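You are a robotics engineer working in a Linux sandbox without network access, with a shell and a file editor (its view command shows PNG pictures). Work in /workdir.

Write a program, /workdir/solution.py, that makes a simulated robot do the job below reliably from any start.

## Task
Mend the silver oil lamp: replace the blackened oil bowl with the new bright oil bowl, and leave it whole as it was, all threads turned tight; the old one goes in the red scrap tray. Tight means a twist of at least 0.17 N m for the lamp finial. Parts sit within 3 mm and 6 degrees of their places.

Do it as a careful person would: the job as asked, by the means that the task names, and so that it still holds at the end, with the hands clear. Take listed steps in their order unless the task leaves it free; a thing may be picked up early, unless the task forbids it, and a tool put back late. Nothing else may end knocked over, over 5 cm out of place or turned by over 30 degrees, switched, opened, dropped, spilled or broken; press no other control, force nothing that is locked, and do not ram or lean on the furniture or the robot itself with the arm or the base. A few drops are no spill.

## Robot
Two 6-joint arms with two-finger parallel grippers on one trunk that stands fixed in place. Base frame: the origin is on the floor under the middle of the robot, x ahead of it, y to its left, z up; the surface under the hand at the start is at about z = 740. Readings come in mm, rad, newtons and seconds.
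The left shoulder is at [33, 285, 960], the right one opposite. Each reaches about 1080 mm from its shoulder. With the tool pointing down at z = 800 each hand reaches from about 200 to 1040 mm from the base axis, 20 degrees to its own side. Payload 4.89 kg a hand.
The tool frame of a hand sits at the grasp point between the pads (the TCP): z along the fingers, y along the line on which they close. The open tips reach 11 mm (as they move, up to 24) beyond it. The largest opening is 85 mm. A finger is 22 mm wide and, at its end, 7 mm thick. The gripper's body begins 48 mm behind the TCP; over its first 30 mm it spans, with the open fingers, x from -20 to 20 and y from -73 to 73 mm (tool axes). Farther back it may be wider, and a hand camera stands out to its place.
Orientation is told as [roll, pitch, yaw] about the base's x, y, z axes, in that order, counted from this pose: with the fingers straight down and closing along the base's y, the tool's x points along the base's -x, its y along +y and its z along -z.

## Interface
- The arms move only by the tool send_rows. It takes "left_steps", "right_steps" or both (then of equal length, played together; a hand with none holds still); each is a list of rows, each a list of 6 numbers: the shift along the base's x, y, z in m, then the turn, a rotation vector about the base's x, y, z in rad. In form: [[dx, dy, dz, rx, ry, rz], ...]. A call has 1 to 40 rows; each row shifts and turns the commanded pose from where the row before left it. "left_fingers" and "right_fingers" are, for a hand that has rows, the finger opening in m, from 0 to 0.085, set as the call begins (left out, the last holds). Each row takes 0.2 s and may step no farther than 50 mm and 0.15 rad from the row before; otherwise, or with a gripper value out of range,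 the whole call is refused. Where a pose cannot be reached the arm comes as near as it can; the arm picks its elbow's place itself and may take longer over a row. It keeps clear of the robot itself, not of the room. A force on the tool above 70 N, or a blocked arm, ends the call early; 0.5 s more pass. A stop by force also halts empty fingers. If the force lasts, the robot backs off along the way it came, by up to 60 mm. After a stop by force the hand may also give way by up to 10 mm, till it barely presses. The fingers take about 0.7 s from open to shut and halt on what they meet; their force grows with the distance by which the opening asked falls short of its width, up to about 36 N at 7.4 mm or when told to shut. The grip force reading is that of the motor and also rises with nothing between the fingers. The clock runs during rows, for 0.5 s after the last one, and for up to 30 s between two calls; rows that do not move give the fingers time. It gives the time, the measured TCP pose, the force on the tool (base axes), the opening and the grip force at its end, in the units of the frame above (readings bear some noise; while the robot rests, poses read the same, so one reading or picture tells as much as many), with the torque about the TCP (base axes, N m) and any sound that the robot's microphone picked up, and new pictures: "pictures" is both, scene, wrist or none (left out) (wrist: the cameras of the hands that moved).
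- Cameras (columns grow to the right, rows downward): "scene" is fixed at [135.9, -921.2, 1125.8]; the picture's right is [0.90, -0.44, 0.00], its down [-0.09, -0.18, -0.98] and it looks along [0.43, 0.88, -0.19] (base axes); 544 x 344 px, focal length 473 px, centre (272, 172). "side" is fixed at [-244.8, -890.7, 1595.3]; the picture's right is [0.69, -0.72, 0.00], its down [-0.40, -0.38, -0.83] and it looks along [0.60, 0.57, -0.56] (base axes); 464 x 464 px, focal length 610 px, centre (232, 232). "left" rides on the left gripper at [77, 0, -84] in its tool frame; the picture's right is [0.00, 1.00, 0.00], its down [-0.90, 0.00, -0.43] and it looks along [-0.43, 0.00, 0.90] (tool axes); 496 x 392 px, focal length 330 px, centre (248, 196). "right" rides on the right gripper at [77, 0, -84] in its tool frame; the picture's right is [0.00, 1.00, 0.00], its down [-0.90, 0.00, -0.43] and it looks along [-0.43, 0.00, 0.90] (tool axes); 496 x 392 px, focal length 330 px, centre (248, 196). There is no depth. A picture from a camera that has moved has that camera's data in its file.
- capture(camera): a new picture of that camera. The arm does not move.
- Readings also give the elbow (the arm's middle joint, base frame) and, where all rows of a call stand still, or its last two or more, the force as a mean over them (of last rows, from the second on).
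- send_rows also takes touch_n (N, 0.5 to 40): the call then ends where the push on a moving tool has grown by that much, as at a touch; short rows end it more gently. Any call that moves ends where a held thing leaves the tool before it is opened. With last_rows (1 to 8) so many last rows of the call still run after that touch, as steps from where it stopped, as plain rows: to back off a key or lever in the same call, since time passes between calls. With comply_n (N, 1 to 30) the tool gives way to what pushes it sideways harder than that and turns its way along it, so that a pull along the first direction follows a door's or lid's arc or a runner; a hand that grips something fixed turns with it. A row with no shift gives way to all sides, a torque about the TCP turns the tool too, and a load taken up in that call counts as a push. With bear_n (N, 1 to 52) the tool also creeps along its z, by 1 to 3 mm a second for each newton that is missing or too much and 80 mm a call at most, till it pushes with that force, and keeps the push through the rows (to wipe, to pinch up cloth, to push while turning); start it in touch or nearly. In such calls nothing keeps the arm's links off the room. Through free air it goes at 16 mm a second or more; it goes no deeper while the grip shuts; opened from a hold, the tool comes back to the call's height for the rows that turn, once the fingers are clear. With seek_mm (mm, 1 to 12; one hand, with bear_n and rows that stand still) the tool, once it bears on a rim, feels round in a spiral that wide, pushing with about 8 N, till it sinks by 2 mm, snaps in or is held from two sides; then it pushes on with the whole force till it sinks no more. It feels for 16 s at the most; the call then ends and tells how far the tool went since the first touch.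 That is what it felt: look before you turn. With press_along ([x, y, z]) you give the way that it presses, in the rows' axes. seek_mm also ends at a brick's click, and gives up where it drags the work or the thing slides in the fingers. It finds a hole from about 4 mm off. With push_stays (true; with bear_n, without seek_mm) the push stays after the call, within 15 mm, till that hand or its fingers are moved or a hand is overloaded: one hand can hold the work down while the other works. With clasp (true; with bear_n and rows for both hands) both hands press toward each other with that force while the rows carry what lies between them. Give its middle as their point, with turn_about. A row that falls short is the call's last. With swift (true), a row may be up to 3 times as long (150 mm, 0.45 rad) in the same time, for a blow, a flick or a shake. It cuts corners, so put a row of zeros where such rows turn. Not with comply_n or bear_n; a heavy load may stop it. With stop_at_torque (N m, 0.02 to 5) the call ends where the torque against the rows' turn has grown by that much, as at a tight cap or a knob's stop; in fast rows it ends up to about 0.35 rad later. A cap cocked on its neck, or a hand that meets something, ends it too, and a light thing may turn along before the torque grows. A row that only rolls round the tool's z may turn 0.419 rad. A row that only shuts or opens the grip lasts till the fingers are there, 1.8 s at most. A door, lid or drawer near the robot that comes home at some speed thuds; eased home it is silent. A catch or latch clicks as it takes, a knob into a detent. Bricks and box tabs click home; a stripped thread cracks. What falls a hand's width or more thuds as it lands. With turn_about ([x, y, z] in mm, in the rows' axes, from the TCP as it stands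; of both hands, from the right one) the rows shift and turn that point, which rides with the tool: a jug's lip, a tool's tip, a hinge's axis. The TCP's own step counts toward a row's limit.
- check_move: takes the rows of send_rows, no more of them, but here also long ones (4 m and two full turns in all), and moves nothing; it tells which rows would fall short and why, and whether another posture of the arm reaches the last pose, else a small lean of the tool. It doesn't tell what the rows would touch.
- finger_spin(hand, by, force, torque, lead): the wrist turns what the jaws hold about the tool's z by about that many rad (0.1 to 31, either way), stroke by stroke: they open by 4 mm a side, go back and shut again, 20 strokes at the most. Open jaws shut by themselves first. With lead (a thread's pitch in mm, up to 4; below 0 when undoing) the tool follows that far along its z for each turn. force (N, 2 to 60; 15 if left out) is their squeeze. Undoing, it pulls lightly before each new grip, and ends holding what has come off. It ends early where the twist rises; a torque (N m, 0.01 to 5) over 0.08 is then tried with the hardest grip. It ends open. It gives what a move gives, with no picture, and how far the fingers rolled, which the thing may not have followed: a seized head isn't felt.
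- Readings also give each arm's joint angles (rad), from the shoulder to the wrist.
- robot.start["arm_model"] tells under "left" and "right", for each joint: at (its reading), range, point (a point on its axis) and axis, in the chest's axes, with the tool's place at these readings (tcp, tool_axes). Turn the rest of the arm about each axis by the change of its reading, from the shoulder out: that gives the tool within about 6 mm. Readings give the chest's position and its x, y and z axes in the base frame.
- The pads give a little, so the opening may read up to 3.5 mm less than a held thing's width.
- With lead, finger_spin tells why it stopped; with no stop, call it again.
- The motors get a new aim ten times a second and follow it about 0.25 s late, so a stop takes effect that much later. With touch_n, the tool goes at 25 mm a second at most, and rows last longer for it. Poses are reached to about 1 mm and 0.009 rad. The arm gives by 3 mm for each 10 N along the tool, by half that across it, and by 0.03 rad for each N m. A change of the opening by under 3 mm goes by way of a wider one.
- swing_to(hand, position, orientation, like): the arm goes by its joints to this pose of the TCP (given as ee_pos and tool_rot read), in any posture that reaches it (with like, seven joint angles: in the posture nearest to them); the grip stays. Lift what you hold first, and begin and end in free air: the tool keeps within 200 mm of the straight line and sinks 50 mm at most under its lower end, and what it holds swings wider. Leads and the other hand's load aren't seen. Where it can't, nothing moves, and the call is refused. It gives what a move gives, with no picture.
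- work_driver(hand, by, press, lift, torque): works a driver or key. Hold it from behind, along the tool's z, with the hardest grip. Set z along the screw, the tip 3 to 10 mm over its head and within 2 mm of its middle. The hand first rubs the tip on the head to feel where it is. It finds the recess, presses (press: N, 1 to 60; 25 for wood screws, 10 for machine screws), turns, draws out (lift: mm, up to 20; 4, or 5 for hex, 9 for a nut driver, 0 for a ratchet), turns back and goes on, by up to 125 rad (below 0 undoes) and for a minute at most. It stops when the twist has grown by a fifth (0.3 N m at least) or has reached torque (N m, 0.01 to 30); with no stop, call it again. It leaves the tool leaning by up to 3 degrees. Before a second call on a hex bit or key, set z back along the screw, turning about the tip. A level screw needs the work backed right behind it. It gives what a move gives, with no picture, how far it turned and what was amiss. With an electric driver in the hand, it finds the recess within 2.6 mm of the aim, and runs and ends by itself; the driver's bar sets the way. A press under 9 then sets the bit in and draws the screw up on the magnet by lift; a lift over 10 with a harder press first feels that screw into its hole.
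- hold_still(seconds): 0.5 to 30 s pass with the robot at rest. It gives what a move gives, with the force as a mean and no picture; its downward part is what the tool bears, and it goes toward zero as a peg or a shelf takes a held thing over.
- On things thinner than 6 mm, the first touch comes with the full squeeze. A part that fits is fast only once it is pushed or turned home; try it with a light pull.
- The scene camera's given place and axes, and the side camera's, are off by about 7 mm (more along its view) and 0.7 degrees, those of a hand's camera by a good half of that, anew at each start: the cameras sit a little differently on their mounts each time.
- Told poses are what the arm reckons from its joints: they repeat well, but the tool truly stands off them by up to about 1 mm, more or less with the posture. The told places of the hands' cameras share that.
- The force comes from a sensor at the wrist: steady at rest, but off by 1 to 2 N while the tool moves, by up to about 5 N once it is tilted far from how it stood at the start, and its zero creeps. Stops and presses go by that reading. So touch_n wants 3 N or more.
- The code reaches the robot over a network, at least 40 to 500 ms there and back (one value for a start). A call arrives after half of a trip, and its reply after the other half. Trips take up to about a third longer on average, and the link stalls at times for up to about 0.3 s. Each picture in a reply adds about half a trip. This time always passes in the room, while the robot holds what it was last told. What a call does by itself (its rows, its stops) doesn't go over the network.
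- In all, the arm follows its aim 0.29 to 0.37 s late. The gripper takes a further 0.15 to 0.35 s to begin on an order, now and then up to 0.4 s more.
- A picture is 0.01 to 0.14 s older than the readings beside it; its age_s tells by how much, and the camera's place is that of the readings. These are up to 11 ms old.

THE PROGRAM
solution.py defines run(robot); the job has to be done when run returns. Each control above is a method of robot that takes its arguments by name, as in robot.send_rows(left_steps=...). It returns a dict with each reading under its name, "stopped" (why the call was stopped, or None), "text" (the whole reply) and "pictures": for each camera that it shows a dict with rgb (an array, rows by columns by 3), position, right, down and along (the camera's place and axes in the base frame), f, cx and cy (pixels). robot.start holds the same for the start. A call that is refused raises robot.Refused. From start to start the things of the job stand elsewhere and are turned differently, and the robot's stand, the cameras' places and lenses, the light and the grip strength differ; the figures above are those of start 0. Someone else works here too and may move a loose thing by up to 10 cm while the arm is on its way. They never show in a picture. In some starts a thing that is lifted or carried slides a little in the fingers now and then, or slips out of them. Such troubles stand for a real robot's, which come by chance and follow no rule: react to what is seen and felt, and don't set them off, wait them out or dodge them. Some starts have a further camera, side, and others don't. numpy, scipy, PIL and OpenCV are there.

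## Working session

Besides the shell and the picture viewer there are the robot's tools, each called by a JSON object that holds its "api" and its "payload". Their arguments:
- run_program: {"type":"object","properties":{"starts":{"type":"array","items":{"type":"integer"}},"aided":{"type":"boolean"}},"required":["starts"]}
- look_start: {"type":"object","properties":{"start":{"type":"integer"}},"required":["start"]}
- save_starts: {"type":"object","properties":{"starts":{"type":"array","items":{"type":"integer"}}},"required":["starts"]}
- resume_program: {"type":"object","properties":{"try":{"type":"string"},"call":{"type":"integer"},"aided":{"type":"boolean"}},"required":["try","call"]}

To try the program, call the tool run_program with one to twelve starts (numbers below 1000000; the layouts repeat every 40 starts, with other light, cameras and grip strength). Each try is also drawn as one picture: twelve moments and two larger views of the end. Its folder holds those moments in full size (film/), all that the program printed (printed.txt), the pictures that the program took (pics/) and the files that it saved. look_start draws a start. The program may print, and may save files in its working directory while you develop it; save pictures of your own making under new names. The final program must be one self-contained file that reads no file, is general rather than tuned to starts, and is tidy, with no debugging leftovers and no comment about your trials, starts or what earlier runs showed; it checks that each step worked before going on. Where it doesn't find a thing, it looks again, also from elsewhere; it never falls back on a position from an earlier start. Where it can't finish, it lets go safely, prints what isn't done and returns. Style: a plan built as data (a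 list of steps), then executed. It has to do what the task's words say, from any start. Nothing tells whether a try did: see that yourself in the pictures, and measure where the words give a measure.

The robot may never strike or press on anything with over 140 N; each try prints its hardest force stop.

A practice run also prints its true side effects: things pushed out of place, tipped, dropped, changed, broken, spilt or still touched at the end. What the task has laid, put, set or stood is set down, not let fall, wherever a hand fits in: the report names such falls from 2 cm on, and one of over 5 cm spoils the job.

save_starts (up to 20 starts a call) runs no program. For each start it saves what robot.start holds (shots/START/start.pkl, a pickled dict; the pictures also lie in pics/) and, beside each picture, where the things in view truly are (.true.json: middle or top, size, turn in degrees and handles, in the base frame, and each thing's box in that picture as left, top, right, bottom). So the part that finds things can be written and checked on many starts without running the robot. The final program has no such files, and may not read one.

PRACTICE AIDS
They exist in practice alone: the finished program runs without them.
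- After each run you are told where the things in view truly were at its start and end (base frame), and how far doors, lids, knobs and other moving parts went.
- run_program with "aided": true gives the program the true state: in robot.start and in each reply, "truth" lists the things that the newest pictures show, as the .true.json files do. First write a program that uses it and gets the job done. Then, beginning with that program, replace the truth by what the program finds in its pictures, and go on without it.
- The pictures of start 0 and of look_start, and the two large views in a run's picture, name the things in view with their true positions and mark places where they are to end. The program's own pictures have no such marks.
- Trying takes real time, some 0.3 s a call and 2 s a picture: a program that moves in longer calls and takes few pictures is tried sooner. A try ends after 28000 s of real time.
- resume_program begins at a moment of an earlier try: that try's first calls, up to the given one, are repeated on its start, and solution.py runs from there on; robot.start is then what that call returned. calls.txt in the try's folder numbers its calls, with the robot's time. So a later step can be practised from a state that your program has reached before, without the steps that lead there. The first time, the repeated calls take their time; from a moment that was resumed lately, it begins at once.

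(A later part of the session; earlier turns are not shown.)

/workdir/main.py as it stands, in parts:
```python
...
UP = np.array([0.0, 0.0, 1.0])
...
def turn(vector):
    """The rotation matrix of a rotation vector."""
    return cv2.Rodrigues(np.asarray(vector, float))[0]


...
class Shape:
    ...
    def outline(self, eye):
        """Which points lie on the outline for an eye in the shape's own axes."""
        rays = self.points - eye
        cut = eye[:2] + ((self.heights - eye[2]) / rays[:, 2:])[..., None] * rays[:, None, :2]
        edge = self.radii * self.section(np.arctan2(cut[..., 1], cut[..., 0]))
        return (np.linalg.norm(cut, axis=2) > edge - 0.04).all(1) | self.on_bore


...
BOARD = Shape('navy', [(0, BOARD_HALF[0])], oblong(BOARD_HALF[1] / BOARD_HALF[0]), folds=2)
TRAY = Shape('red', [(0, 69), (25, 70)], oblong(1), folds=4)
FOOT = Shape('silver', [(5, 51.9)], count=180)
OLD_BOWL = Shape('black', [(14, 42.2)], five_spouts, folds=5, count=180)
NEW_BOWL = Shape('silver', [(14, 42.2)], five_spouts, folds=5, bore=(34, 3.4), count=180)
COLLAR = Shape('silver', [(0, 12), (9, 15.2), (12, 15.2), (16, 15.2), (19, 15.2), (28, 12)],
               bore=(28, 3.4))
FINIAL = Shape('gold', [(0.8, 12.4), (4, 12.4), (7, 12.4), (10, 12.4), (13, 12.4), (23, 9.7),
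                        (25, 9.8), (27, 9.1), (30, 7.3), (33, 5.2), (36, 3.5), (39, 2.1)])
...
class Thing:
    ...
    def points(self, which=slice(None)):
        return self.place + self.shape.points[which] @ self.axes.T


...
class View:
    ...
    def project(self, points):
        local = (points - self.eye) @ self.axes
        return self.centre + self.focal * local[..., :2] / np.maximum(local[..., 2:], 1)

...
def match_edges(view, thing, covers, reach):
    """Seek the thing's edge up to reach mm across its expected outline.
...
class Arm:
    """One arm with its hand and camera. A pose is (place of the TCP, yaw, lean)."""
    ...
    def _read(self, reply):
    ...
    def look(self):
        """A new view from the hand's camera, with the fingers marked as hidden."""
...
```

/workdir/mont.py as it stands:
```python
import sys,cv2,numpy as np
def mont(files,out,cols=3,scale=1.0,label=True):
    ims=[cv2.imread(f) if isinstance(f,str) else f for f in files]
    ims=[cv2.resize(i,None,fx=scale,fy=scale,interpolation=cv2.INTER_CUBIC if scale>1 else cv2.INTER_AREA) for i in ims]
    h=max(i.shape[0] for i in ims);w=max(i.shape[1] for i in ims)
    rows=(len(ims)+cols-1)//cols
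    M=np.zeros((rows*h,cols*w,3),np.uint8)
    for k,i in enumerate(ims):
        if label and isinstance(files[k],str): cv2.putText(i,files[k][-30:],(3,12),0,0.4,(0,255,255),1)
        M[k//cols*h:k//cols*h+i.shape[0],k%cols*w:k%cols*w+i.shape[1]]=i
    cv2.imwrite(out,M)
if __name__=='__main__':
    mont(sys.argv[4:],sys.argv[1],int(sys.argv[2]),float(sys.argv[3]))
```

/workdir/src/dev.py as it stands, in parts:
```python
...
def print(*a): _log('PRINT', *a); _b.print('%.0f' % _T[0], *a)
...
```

View /workdir/v/a.png

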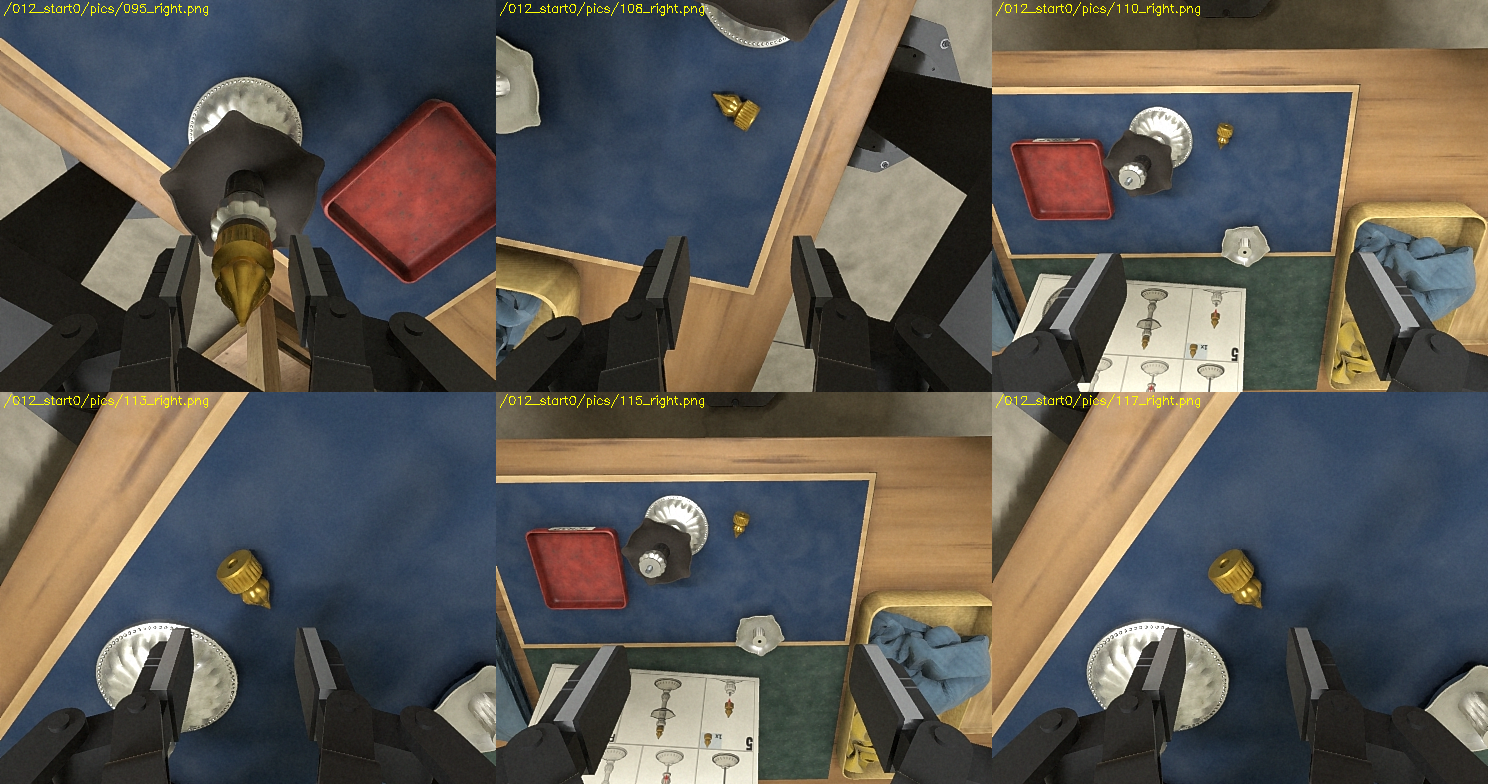

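```bash
cd /workdir && for s in 1 2 4 5 9; do echo "== $s"; grep -B1 -A1 "HOLD" runs/012_start$s/log.txt | grep -v "^--" | sed -E 's/^ *[0-9.]+ +//' | paste - - - | sed -E 's/<best_fit //; s/\[[^]]*\] y[-0-9.]+//; s/<study_hold.*//' | cut -c1-150 | head -6; done; awk '/>carry new_bowl/,/>search/' runs/012_start9/log.txt | sed -E 's/(tray|fin|old) [^;]*;//g; s/stopped in row ([0-9]+) \([a-z ]*\)/STOP \1/' | cut -c1-170 | head -75
```

```text
== 1
(0.79, finial  t0.4)	HOLD [-2.7  0.1 29.7]	
(0.78, collar  t0.5)	HOLD [-0.2  0.3 27.9]	
(0.99, blackened bowl  t0.3)	HOLD [ 0.   1.  35.1]	
(0.87, bright bowl  t0.3)	HOLD [ 0.8  1.3 35.9]	
(0.90, bright bowl  t0.3)	HOLD [ 0.2  0.7 35.3]	
(0.68, collar  t0.5)	HOLD [ 2.3  0.3 26.2]	
== 2
(0.75, finial  t1.3)	HOLD [-2.8  0.9 29.4]	
(0.75, collar  t2.0)	HOLD [-1.9 -0.5 29.4]	
(0.99, blackened bowl  t0.6)	HOLD [ 0.4  1.3 35.8]	
(0.86, bright bowl  t0.3)	HOLD [ 0.3  1.2 35.6]	
(0.64, collar  t1.0)	HOLD [ 1.2  0.8 26.3]	
== 4
(0.88, finial  t0.7)	HOLD [-0.2 -0.1 29.4]	
(0.86, collar  t0.5)	HOLD [ 0.8 -0.2 28.4]	
(1.00, blackened bowl  t0.2)	HOLD [ 0.1 -0.2 48.8]	
(0.90, bright bowl  t0.1)	HOLD [ 0.8 -0.1 36. ]	
(0.69, collar  t0.5)	HOLD [ 0.5 -0.2 27.6]	
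== 5
(0.72, finial  t1.7)	HOLD [-0.5 -2.2 27.3]	
(0.70, collar  t2.8)	HOLD [-1.3 -2.  29.6]	
(0.99, blackened bowl  t0.3)	HOLD [-1.2 -1.2 35.7]	
(0.78, bright bowl  t0.4)	HOLD [ 0.  -1.4 35.6]	
(0.60, collar  t0.5)	HOLD [ 1.3 -1.6 26.8]	
== 9
(0.84, finial  t0.9)	HOLD [-0.9  0.  29.4]	
(0.75, collar  t0.6)	HOLD [ 0.8  0.2 27.4]	
(0.68, blackened bowl  t1.3)	HOLD [12.7  0.9 38. ]	
(0.88, bright bowl  t0.3)	HOLD [ 0.   0.4 35.4]	
(0.69, collar  t0.1)	HOLD [ 2.4  0.1 26.4]	
 267.7 >carry new_bowl to_rod
 267.7  >pick bright bowl [921.3 173.6 752. ] y139.7 t0.0 None
 267.7   >withdraw right
 270.9    #135 r 11 [-163.   -61.3  237. ] -0.03 -> [ 803.1 -141.6 1093.5] j7 -0.00 F [ 0.4 -0.6  0.6] Tz 0.02 w 41.5
 275.5    #136 r 19 [-362.8 -479.4   58. ] -0.99 -> [ 440.1 -621.3 1151.4] j7 -0.01 F [ 0.4 -0.7  0.3] Tz 0.0 w 41.5
 281.0   #137 l 23 [ 481.3 -446.5 -295. ] -0.93 fingers=0.0416 -> [919.6 173.1 856.9] j7 0.00 F [0.2 0.1 1. ] Tz -0.01 w 42.0
 281.0   #138 PIC 26 foot 803,35,752 y-34 t0; new 926,175,752 y-5 t0; col 772,199,752 y-24 t0;   
 281.0   <best_fit (0.99, bright bowl [926.1 175.4 752. ] y139.7 t0.0)
 282.8   #139 l 4 [4.8 1.9 0. ] 0.00 -> [924.2 174.6 856.7] j7 0.00 F [ 0.  -0.1  0.9] Tz -0.01 w 42.0
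 286.4   #140 l 14 [  0.   0. -68.] 0.00 touch_n=4.5 -> [924.  174.6 788. ] j7 0.00 F [ 0.4 -0.4  0.7] Tz 0.0 w 42.0
 286.4   #141 PIC 27 foot 803,35,752 y-34 t0; new 926,175,752 y-5 t0; col 772,199,752 y-24 t0;   
 286.4   <best_fit (0.93, bright bowl [925.7 175.5 752. ] y139.4 t0.0)
 287.8   #142 l 2 [1.  0.5 0. ] 0.00 -> [925.  174.8 788. ] j7 0.00 F [ 0.4 -0.1  0.6] Tz -0.01 w 42.0
 288.9   #143 l 2 [0.4 0.4 0. ] 0.00 -> [925.8 175.2 787.9] j7 0.00 F [ 0.3 -0.1  0.5] Tz 0.0 w 42.0
 291.0   #144 l 3 [0. 0. 0.] 0.00 fingers=0.0 -> [925.8 175.1 788. ] j7 0.00 F [ 0.3 -0.8  0.2] Tz 0.0 w 24.4
 293.1  #145 l 6 [ 0.  0. 68.] -0.00 -> [926.  175.2 856.1] j7 0.00 F [-0.1  0.3 -0.8] Tz -0.01 w 24.4
 293.1  >to_rod
 296.9   #146 l 15 [-124.8 -139.4  132. ] -0.51 -> [801.1  35.7 988. ] j7 -0.32 F [ 0.6  0.8 -1. ] Tz -0.03 w 24.4
 296.9   #147 PIC 28 foot 803,35,752 y-34 t0; new 801,35,952 y-34 t0; col 772,199,752 y-24 t0;   
 296.9   <best_fit (1.00, lamp [803.7  35.9 752. ] y90.0 t0.0)
 296.9    <best_fit (0.88, bright bowl [801.4  36.1 952.6] y110.3 t0.3)
 296.9   HOLD [ 0.   0.4 35.4]
 296.9   <study_hold 0.01
 298.7   #148 l 4 [  2.3  -0.8 -10.6] -0.00 -> [803.3  34.9 977.8] j7 -0.33 F [ 0.1 -0.3  0. ] Tz 0.02 w 24.4
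 298.7   >enter_rod
 301.5    #149 l 10 [  0.   0. -12.] 0.00 touch_n=3.5 -> [803.7  34.9 965.4] j7 -0.33 F [ 0.1 -0.1 -0.5] Tz 0.01 w 24.4
 301.5   <enter_rod True
 306.3   #150 l 22 [  0.   0. -70.] 0.00 touch_n=4.5 -> [803.4  34.9 902.2] j7 -0.33 F [0.2 0.3 0.1] Tz 0.0 w 24.4 STOP 21: the force on the tool changed by as much as wa
 307.9   #151 l 2 [0. 0. 0.] 0.00 fingers=0.0416 -> [803.4  34.9 902.2] j7 -0.33 F [0.3 0.  0.4] Tz 0.0 w 41.5
 309.9   #152 l 6 [ 0.   0.  81.8] -0.00 -> [803.2  35.3 983.7] j7 -0.33 F [0.3 1.  0.2] Tz 0.0 w 41.5
 309.9   #153 PIC 29 foot 803,35,752 y-34 t0; new 803,34,866 y-34 t0; col 772,199,752 y-24 t0;   
 309.9    <best_fit (0.67, bright bowl [803.8  35.2 866. ] y109.9 t0.0)
 309.9   <sits_on_rod True
 309.9 >carry collar to_rod
 309.9  >pick collar [773.2 199.9 752. ] y100.9 t0.0 None
 312.9   #154 l 10 [ -31.8  163.7 -127. ] 0.53 fingers=0.0488 -> [771.3 198.7 856.3] j7 0.00 F [ 0.2 -0.1  0.1] Tz 0.03 w 49.6
 312.9   #155 PIC 30 foot 803,35,752 y-34 t0; new 803,34,866 y-34 t0; col 772,199,752 y-24 t0;   
 312.9   <best_fit (0.75, collar [773.  199.9 752. ] y100.9 t0.0)
 314.7   #156 l 4 [-0.2 -0.   0. ] 0.00 -> [771.4 198.7 856.5] j7 0.00 F [ 0.  -0.2 -0.2] Tz 0.01 w 49.6
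 318.8   #157 l 16 [  0.   0. -76.] 0.00 touch_n=4.5 -> [771.2 198.7 780.2] j7 0.00 F [ 0.2 -0.2  0.6] Tz 0.01 w 49.6
 318.8   #158 PIC 31 foot 803,35,752 y-34 t0; new 803,34,866 y-34 t0; col 772,199,752 y-24 t0;   
 318.8   <best_fit (0.51, collar [773.4 199.9 752. ] y100.9 t0.0)
 318.8   <best_fit (0.51, collar [773.4 199.9 752. ] y90.0 t0.0)
 320.2   #159 l 2 [1.3 0.7 0. ] 0.00 -> [772.5 199.5 780.3] j7 0.00 F [0.5 0.1 1.1] Tz 0.02 w 49.6
 321.4   #160 l 2 [0.5 0.2 0. ] 0.00 -> [772.5 199.4 780.3] j7 0.00 F [ 0.4 -0.2  0.6] Tz 0.01 w 49.6
 322.6   #161 l 2 [0.5 0.3 0. ] 0.00 -> [773.4 199.7 780.2] j7 0.00 F [ 0.2 -0.7 -0.1] Tz -0.01 w 49.6
 324.6   #162 l 3 [0. 0. 0.] 0.00 fingers=0.0 -> [773.4 199.6 780.3] j7 0.00 F [ 0.2 -0.5  0.4] Tz -0.01 w 30.4
 326.8  #163 l 7 [ 0.  0. 76.] -0.00 -> [773.3 199.9 856.1] j7 0.00 F [-0.4 -0.3 -1.1] Tz -0.02 w 30.4
 326.8  >to_rod
 330.4   #164 l 14 [  28.4 -165.2  124.3] -0.00 -> [802.2  34.8 980.3] j7 0.20 F [ 0.3 -0.1 -0.6] Tz -0.01 w 30.4
 330.4   #165 PIC 32 foot 803,35,752 y-34 t0; new 803,34,866 y-34 t0; col 801,35,952 y-24 t0;   
 330.4   <best_fit (1.00, lamp [803.5  35.9 752. ] y90.0 t0.0)
 330.4    <best_fit (0.67, collar [800.   35.3 953.7] y90.0 t0.0)
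 330.4    <best_fit (0.69, collar [799.8  35.3 953.9] y90.0 t0.1)
 330.4   HOLD [ 2.4  0.1 26.4]
 330.4   <study_hold 0.00
 332.4   #166 l 4 [  3.6   0.1 -11.9] -0.00 -> [805.5  35.4 967.7] j7 0.20 F [ 0.4 -0.2 -0.2] Tz 0.0 w 30.4
 333.6   #167 l 2 [ 0.2 -0.3  0. ] 0.00 -> [806.3  34.4 967.8] j7 0.20 F [-0.4  0.1 -0.4] Tz 0.0 w 30.4
 334.8   #168 l 2 [-0.3  0.3  0. ] 0.00 -> [805.6  34.8 968. ] j7 0.20 F [ 0.5 -0.2 -0.3] Tz 0.0 w 30.4
 334.8   >enter_rod
 336.3    #169 l 10 [  0.   0. -12.] 0.00 touch_n=3.5 -> [805.1  35.1 965.9] j7 0.20 F [-0.8 -0.1 -0.9] Tz 0.01 w 30.4 STOP 5: the force on the tool changed by as much as
 356.7    #170 l 3 [0. 0. 0.] 0.00 bear_n=6 seek_mm=4 -> [804.5  34.8 928. ] j7 0.18 F [-2.8 -1.1  4.5] Tz 0.01 w 30.4 the left tool went since the first touch: [-0.4, -0
 356.7   <enter_rod True
 358.1   #171 l 6 [ 0.   0.  -7.6] 0.00 touch_n=4.5 -> [804.6  34.8 928. ] j7 0.20 F [-2.5 -1.1  0.8] Tz 0.0 w 30.4 STOP 4: the force on the tool changed by as much as wa
 359.7   #172 l 2 [0. 0. 0.] 0.00 fingers=0.0488 -> [805.4  35.3 928.1] j7 0.20 F [ 0.1 -0.3  0.7] Tz 0.0 w 49.3
 361.5   #173 l 5 [ 0.  0. 56.] -0.00 -> [805.3  35.4 983.5] j7 0.20 F [ 0.1 -1.1  0. ] Tz -0.01 w 49.3
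 361.5   #174 PIC 33 foot 803,34,752 y-33 t0; new 803,34,866 y-34 t0; col 803,34,900 y-25 t0;   
 361.5    <best_fit (0.12, collar [804.   35.4 900. ] y90.0 t0.0)
 361.5   <sits_on_rod False
 361.5  >recover collar [803.4  35.5 900. ] y90.0 t0.0
 362.9   #175 l 2 [0. 0. 0.] 0.00 fingers=0.0488 -> [805.3  35.4 983.4] j7 0.20 F [ 0.3 -0.8  0.3] Tz -0.01 w 49.3
 364.4   #176 l 4 [-3.8 -0.1 20. ] -0.00 -> [ 801.9   35.5 1003.5] j7 0.20 F [ 0.4 -0.3  0.7] Tz -0.02 w 49.3
 364.4   #177 PIC 34 foot 803,34,752 y-33 t0; new 803,34,866 y-34 t0; col 803,34,900 y-25 t0;   
 364.4   <best_fit (1.00, lamp [803.2  35.3 752. ] y90.0 t0.0)
 364.4    <best_fit (0.14, collar [756.7  47.2 900. ] y90.0 t0.0)
```

```bash
cd /workdir && cat > tl.py <<'EOF'
import sys,pickle,json,glob,time,itertools
from main import *
import main as M
from mont import mont
np.set_printoptions(suppress=True,linewidth=200,precision=1)
SH={'lamp foot':('lamp',FOOT),'bright oil bowl':('bright bowl',NEW_BOWL),'blackened oil bowl':('blackened bowl',OLD_BOWL),'fluted lamp collar':('collar',COLLAR),'lamp finial':('finial',FINIAL),'scrap tray':('scrap tray',TRAY)}
SN=dict(SH.values());SN['work board']=BOARD
class FakeRobot:
    class Refused(Exception): pass
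    start=pickle.load(open('shots/0/start.pkl','rb'))
    def capture(s,camera): return {'pictures':{camera:s.p}}
_r=FakeRobot()
def load(d): return pickle.load(open(d+'/shots.pkl','rb'))
def arm_of(s,mount=None):
    a=Arm(_r,s['cam']);a._read(s['last']);a.mount=s['mount'] if mount is None else mount;a.aim,a.aim_axes=a.place,a.axes
    return a
def view(s,mount=None):
    _r.p=dict(s['pic'],rgb=cv2.imdecode(s['pic']['rgb'],1));return arm_of(s,mount).look()
def things(s): return {n:Thing(n,SN[n],*v) for n,v in s['things'].items()}
def truth(s):
    o={}
    for t in s['truth']:
        n,sh=SH[t['name']]
        o[n]=Thing(n,TRAY,np.array(t['top'])-[0,0,4],turn(np.radians(t['yaw'])*UP)) if 'top' in t else Thing(n,sh,np.array([*t['centre'][:2],t['foot_top_z'][0]]),turn(np.radians(t['yaw']-90)*UP))
    return o
def draw(v,ths,covers=(),k=2,crop=None,mask=True):
    im=cv2.resize(v.rgb[...,::-1].astype(np.uint8),None,fx=k,fy=k,interpolation=cv2.INTER_CUBIC)
    if mask: cs,_=cv2.findContours(cv2.resize(v.hidden,None,fx=k,fy=k).astype(np.uint8),cv2.RETR_LIST,cv2.CHAIN_APPROX_SIMPLE);cv2.drawContours(im,cs,-1,(255,0,255),1)
    for t in ths:
        for p in v.project(t.points(t.shape.outline((v.eye-t.place)@t.axes))): cv2.circle(im,tuple(((p+.5)*k).astype(int)),0,(0,0,255),-1)
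        w,e,n,c=match_edges(v,t,[c for c in covers if c.place[2]>t.place[2]+5 and c.name!=t.name],1)
        for p in e: cv2.circle(im,tuple(((p+.5)*k).astype(int)),0,(0,255,0),-1)
    if crop is not None:
        c=(v.project(crop[0])*k).astype(int);r=int(crop[1]*k);im=cv2.getRectSubPix(im,(2*r,2*r),(float(c[0])+.5,float(c[1])+.5))
    return im
def layers(v):
    C=dict(navy=(120,0,0),silver=(255,255,255),black=(90,90,90),gold=(0,200,255),red=(0,0,255))
    return np.clip(sum(v.layers[k][...,None]*np.array(c) for k,c in C.items()),0,255).astype(np.uint8)
EOF
python3 - <<'EOF'
from tl import *
ims=[]
for st in (1,2,4,5,9):
    S=load(f'runs/012_start{st}')
    sel=[[s for s in S if s['held']=='collar' and 'to_board' in s['where']][0],[s for s in S if s['held']=='collar' and 'to_rod' in s['where']][0],[s for s in S if 'leave_on_rod' in s['where'] and 'collar' in s['stack']][0],
      [s for s in S if 'leave_on_rod' in s['where']][0],[s for s in S if s['held']=='finial'][0],[s for s in S if s['held']=='bright bowl'][0]]
    for s,n in zip(sel,['collar']*3+['bright bowl','finial','bright bowl']):
        v=view(s);t=things(s)[n];a=arm_of(s)
        k=2.5
        im=draw(v,[t],k=k,mask=False)
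        for z in range(-20,30,5):
            for y in(-1,1): cv2.circle(im,tuple(((v.project(a.place+a.axes@[11,y*a.width/2,z])+.5)*k).astype(int)),1,(255,0,255),-1)
        c=v.project(t.place+[0,0,20])*k
        ims.append(cv2.getRectSubPix(im,(320,340),(float(c[0]),float(c[1]))))
mont(ims,'v/a.png',6)
EOF
```

```text
(no output)
```

View /workdir/v/a.png

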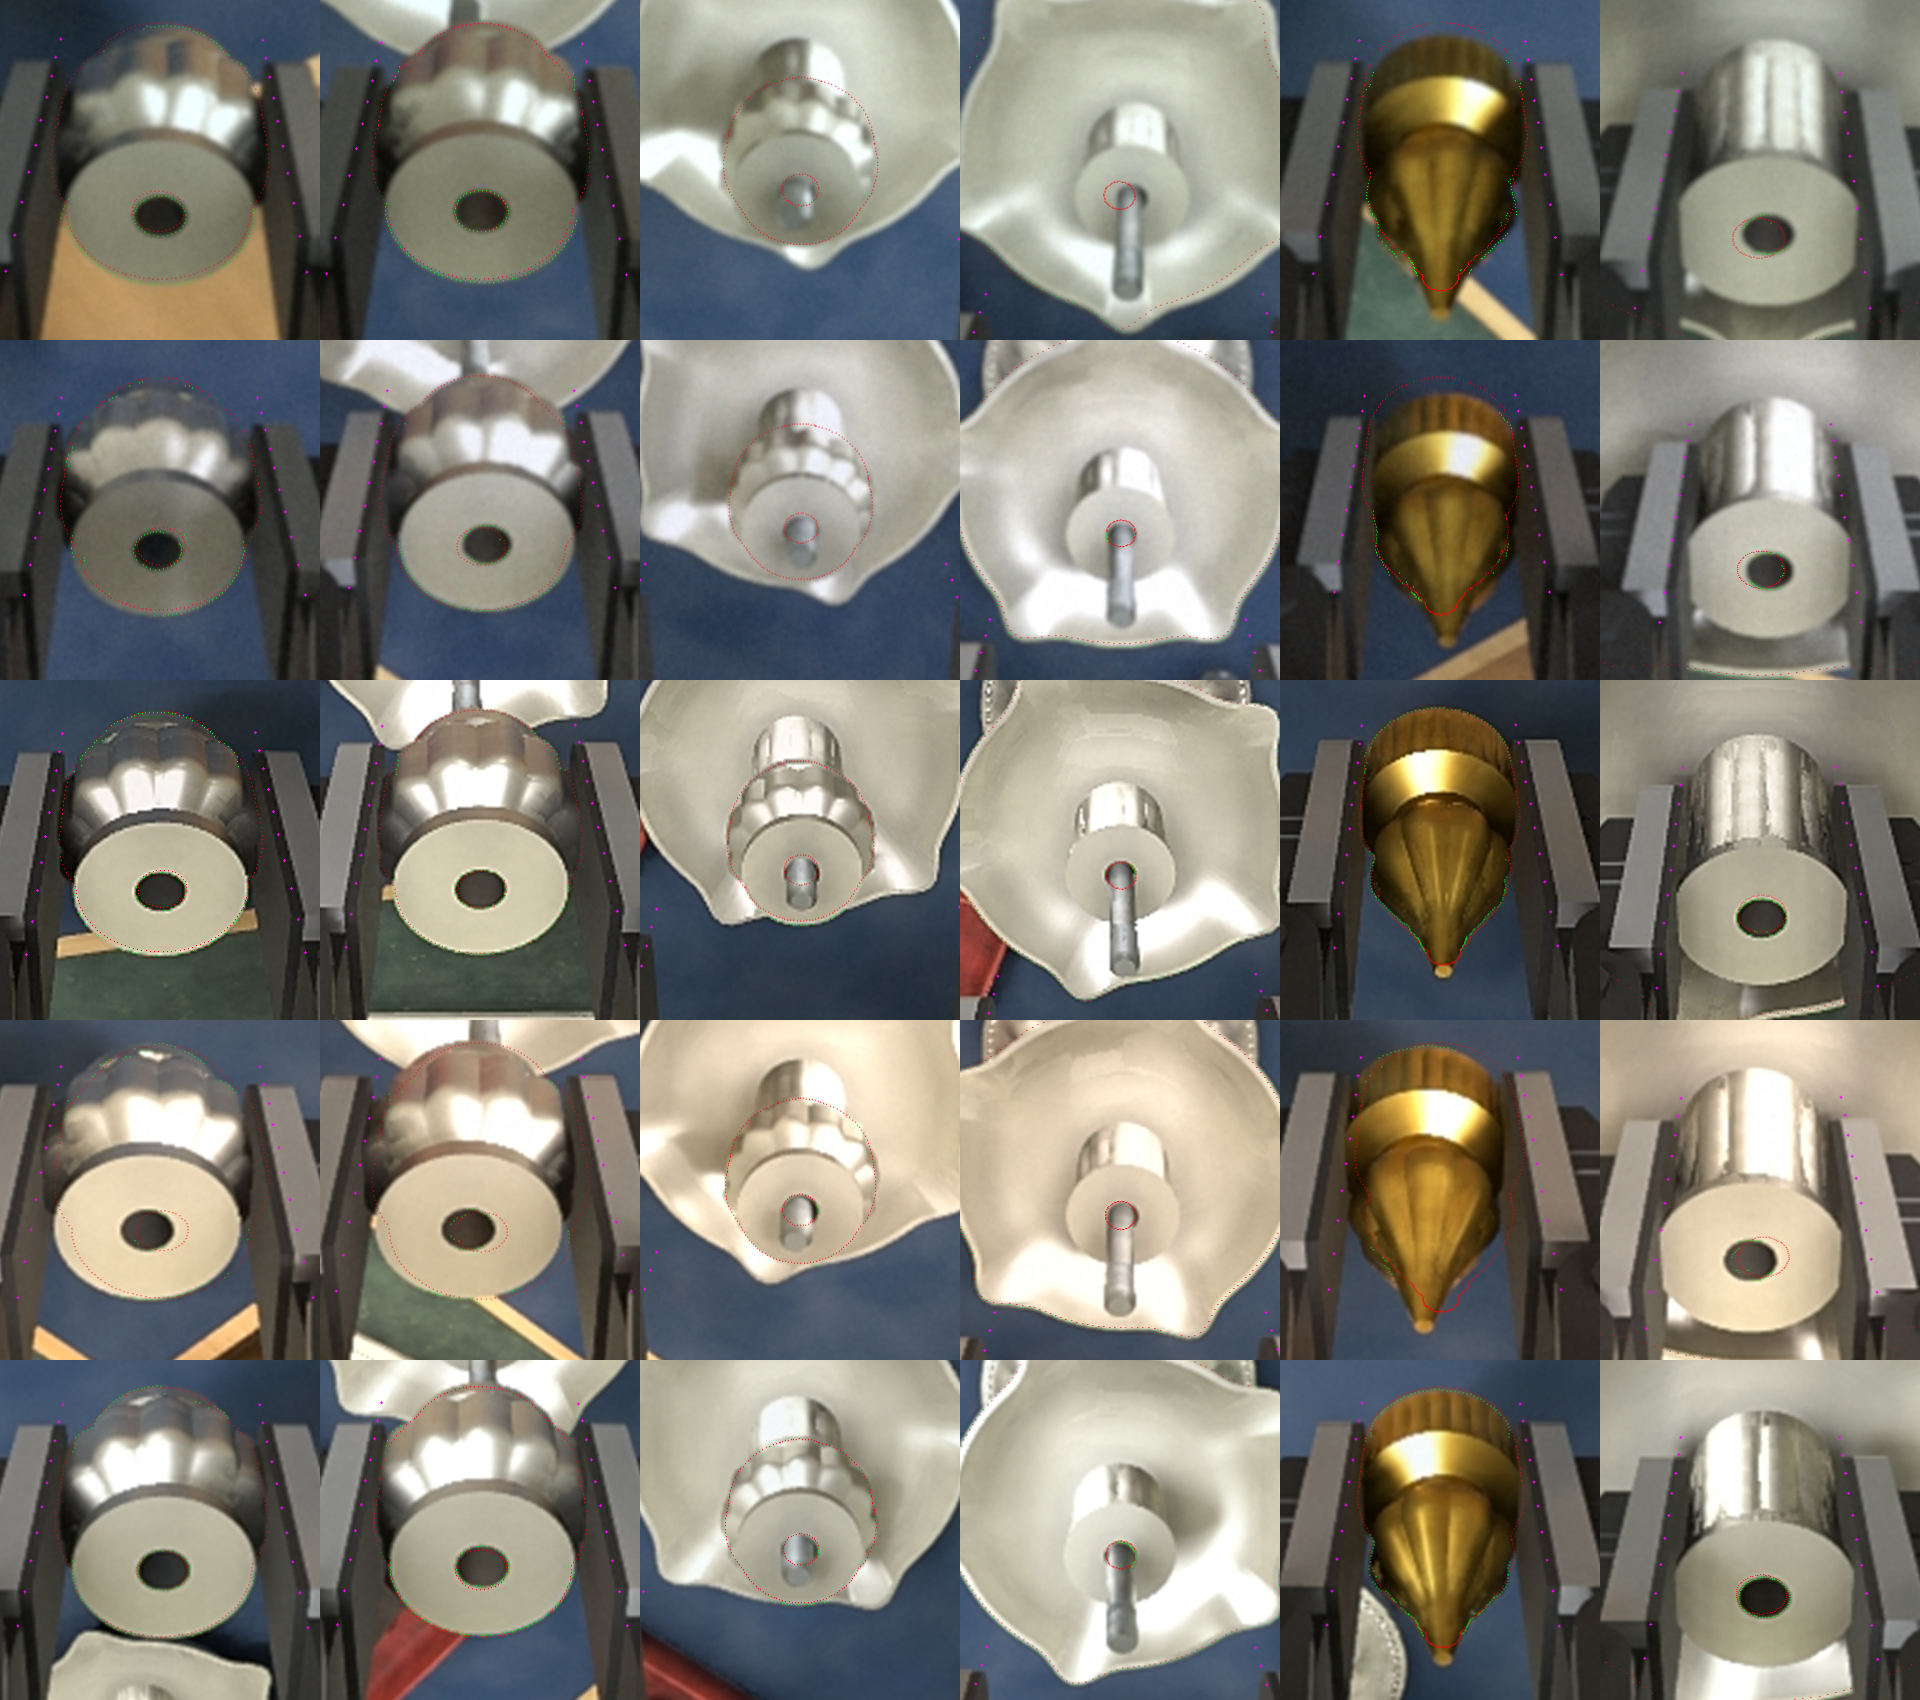

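```bash
cd /workdir && grep -h -E "calib |MOUNT" runs/012_start5/log.txt | sed -E 's/ y[-0-9.]+ t0.0//g' | cut -c1-200; grep -h MOUNT runs/012_*/log.txt | sed -E 's/ y[-0-9.]+ t0.0//g' | cut -c1-200; grep -E "fingers=0.0 " runs/012_start5/log.txt | cut -c1-150 | head -12;  python3 - <<'EOF'
from tl import *
ims=[]
for st in (2,5,4):
    S=load(f'runs/012_start{st}');m=S[6]['mount'];T=things(S[5])
    for s in S[1:5]+[S[7]]:
        v=view(s,m);t=T['finial'];a=arm_of(s)
        k=2
        im=draw(v,[t,T['blackened bowl'],T['lamp']],k=k,mask=False)
        for z in range(-20,30,5):
            for y in(-1,1): cv2.circle(im,tuple(((v.project(a.place+a.axes@[11,y*a.width/2,z])+.5)*k).astype(int)),1,(255,0,255),-1)
        c=v.project(t.place+[0,0,10])*k
        ims.append(cv2.getRectSubPix(im,(480,340),(float(c[0]),float(c[1]))))
        p=s['pic'];print(st,(np.array(p['position'])-a.place)@a.axes,p['f'],p['cx'],p['cy'],np.array(p['along'])@a.axes*1000,np.array(p['right'])@a.axes*1000)
mont([i for k,i in enumerate(ims) if k%5],'v/a.png',4)
EOF
```

```text
  10.0   calib (lamp [391.7 -55.  752. ], blackened bowl [391.9 -55.1 866. ], finial [391.4 -55.  928. ]) (1.00, 0.84, 0.81) [-0.  -0.2  2.   1.9  2.   1. ]
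  14.3   calib (lamp [390.8 -53.1 752. ], blackened bowl [390.5 -53.1 866. ], finial [389.9 -53.1 928. ]) (1.00, 0.72, 0.78) [ 0.2 -3.1  0.4 -1.3  3.4  1.6]
  23.0   calib (lamp [390.5 -53.3 752. ], blackened bowl [390.2 -53.3 866. ], finial [390.  -53.2 928. ]) (1.00, 0.88, 0.86) [-0.2 -1.8  2.   3.6  5.  -0.5]
  27.6   calib (lamp [390.7 -53.2 752. ], blackened bowl [390.1 -53.2 866. ], finial [389.9 -53.  928. ]) (1.00, 0.88, 0.84) [ 0.1 -1.9  1.8  3.   3.9  0.4]
  27.6  MOUNT [ 0.1 -1.9  1.8  3.   3.9  0.4] lamp [390.7 -53.2 752. ] blackened bowl [390.1 -53.2 866. ] collar [390.7 -53.2 900. ] finial [389.9 -53.  928. ]
  32.3  MOUNT [ 1.2 -1.3 -7.8 -3.3  4.2  2.8] lamp [434.  -92.5 752. ] blackened bowl [434.1 -92.4 866. ] collar [434.  -92.5 900. ] finial [434.2 -92.2 928. ]
  28.5  MOUNT [ 1.1 -1.4  3.1 -5.2 -1.7 -2.9] lamp [ 427.7 -152.9  752. ] blackened bowl [ 427.9 -152.7  866. ] collar [ 427.7 -152.9  900. ] finial [ 427.9 -152.6  928. ]
  27.8  MOUNT [-1.3  0.4 -7.6 -9.6 -0.4  2. ] lamp [330.1 -12.2 752. ] blackened bowl [330.3 -12.  866. ] collar [330.1 -12.2 900. ] finial [330.3 -11.8 928. ]
  30.7  MOUNT [-1.8 -4.1 -4.3 -0.2  0.8  6.9] lamp [363.8  85.1 752. ] blackened bowl [363.8  85.1 866. ] collar [363.8  85.1 900. ] finial [363.6  85.  928. ]
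  27.6  MOUNT [ 0.1 -1.9  1.8  3.   3.9  0.4] lamp [390.7 -53.2 752. ] blackened bowl [390.1 -53.2 866. ] collar [390.7 -53.2 900. ] finial [389.9 -53.  928. ]
  35.7  MOUNT [-0.8 -0.6  0.  -4.2 -2.5 -2.9] lamp [803.2  35.6 752. ] blackened bowl [803.3  35.3 866. ] collar [803.2  35.6 900. ] finial [803.2  35.  928. ]
 232.7   MOUNT [ 0.3  0.1  0.2 -8.3 -0.7  1.3] lamp [802.6  36.8 752. ] blackened bowl [802.6  36.6 866. ]
  32.7  #19 r 3 [0. 0. 0.] 0.00 fingers=0.0 -> [389.5 -52.5 953.9] j7 2.85 F [-1.8  1.6 -0.4] Tz 0.0 w 24.8
  52.0  #28 r 3 [0. 0. 0.] 0.00 fingers=0.0 -> [389.7 -53.1 954.3] j7 2.85 F [-1.5  1.9  0.3] Tz 0.0 w 24.8
  67.0  #36 r 3 [0. 0. 0.] 0.00 fingers=0.0 -> [390.3 -53.3 955.8] j7 2.85 F [-1.4  2.   0. ] Tz -0.02 w 24.8
  84.1  #46 r 3 [0. 0. 0.] 0.00 fingers=0.0 -> [390.  -53.8 957.6] j7 2.86 F [-2.3  1.  -0.3] Tz 0.01 w 24.8
  97.6  #53 r 3 [0. 0. 0.] 0.00 fingers=0.0 -> [390.6 -53.3 958.8] j7 2.85 F [-1.3  1.8  0. ] Tz -0.01 w 24.4
 114.9  #63 r 3 [0. 0. 0.] 0.00 fingers=0.0 -> [390.1 -54.4 960.6] j7 2.85 F [-1.8  2.1  0.1] Tz -0.01 w 24.4
 133.1  #74 r 3 [0. 0. 0.] 0.00 fingers=0.0 -> [390.7 -53.9 961.3] j7 2.85 F [-1.7  1.7 -0.2] Tz 0.0 w 23.9
 169.8   #93 r 3 [0. 0. 0.] 0.00 fingers=0.0 -> [391.3 -54.5 929.4] j7 0.00 F [-0.5  2.4  0.3] Tz 0.01 w 30.4
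 202.2   #110 r 3 [0. 0. 0.] 0.00 fingers=0.0 -> [390.5 -55.2 902.7] j7 0.00 F [-0.8  2.3  0. ] Tz -0.02 w 23.2
 232.0   #125 r 3 [0. 0. 0.] 0.00 fingers=0.0 -> [527.3  20.4 788.3] j7 0.01 F [0.  0.8 0. ] Tz 0.01 w 24.4
 261.2   #140 r 3 [0. 0. 0.] 0.00 fingers=0.0 -> [439.2 145.  780. ] j7 0.01 F [ 0.7 -0.4  0.6] Tz 0.01 w 30.4
2 [ 77.6   1.8 -84.6] 329.9 248.0 196.0 [-429.6   -1.1  903. ] [   0.5 1000.     1.5]
2 [ 76.3  -1.7 -84.9] 329.9 248.0 196.0 [-430.4    1.7  902.7] [   2.3 1000.    -0.7]
2 [ 75.4   0.5 -84.8] 329.9 248.0 196.0 [-429.     1.7  903.2] [   1.6 1000.    -1.3]
2 [ 78.3  -0.4 -84.7] 329.9 248.0 196.0 [-431.2    0.   902.3] [   1.5 1000.     0.7]
2 [ 78.4  -0.6 -84.8] 329.9 248.0 196.0 [-430.4    1.1  902.7] [   2.2 1000.    -0.1]
5 [ 75.6   0.4 -84.9] 329.9 248.0 196.0 [-433.2    0.3  901.2] [  -0.8 1000.    -0.7]
5 [ 78.3  -0.  -84.6] 329.9 248.0 196.0 [-429.    -2.2  903.3] [  -1.3 1000.     1.9]
5 [ 76.9  -1.1 -84.6] 329.9 248.0 196.0 [-432.1   -3.2  901.8] [  -0.7 1000.1    3.3]
5 [ 76.9   1.5 -84.7] 329.9 248.0 196.0 [-428.5    2.9  903.6] [  -0.1 1000.    -3.3]
5 [ 76.7   1.5 -84.9] 329.9 248.0 196.0 [-428.5    2.8  903.6] [  -0.2 1000.    -3.3]
4 [ 76.4   0.  -84.8] 329.9 248.0 196.0 [-430.8    1.1  902.5] [   0.4 1000.    -1. ]
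4 [ 77.4   0.  -84.8] 329.9 248.0 196.0 [-430.5   -1.9  902.6] [  -0.8 1000.     1.6]
4 [ 76.9  -0.5 -84.7] 329.9 248.0 196.0 [-430.8    0.3  902.4] [ -1.6 999.9  -1.2]
4 [ 76.9   0.3 -84.9] 329.9 248.0 196.0 [-429.4   -0.   903.1] [   0. 1000.   -0.]
4 [ 77.    0.2 -84.8] 329.9 248.0 196.0 [-430.8    0.2  902.5] [   0.1 1000.    -0.2]
```

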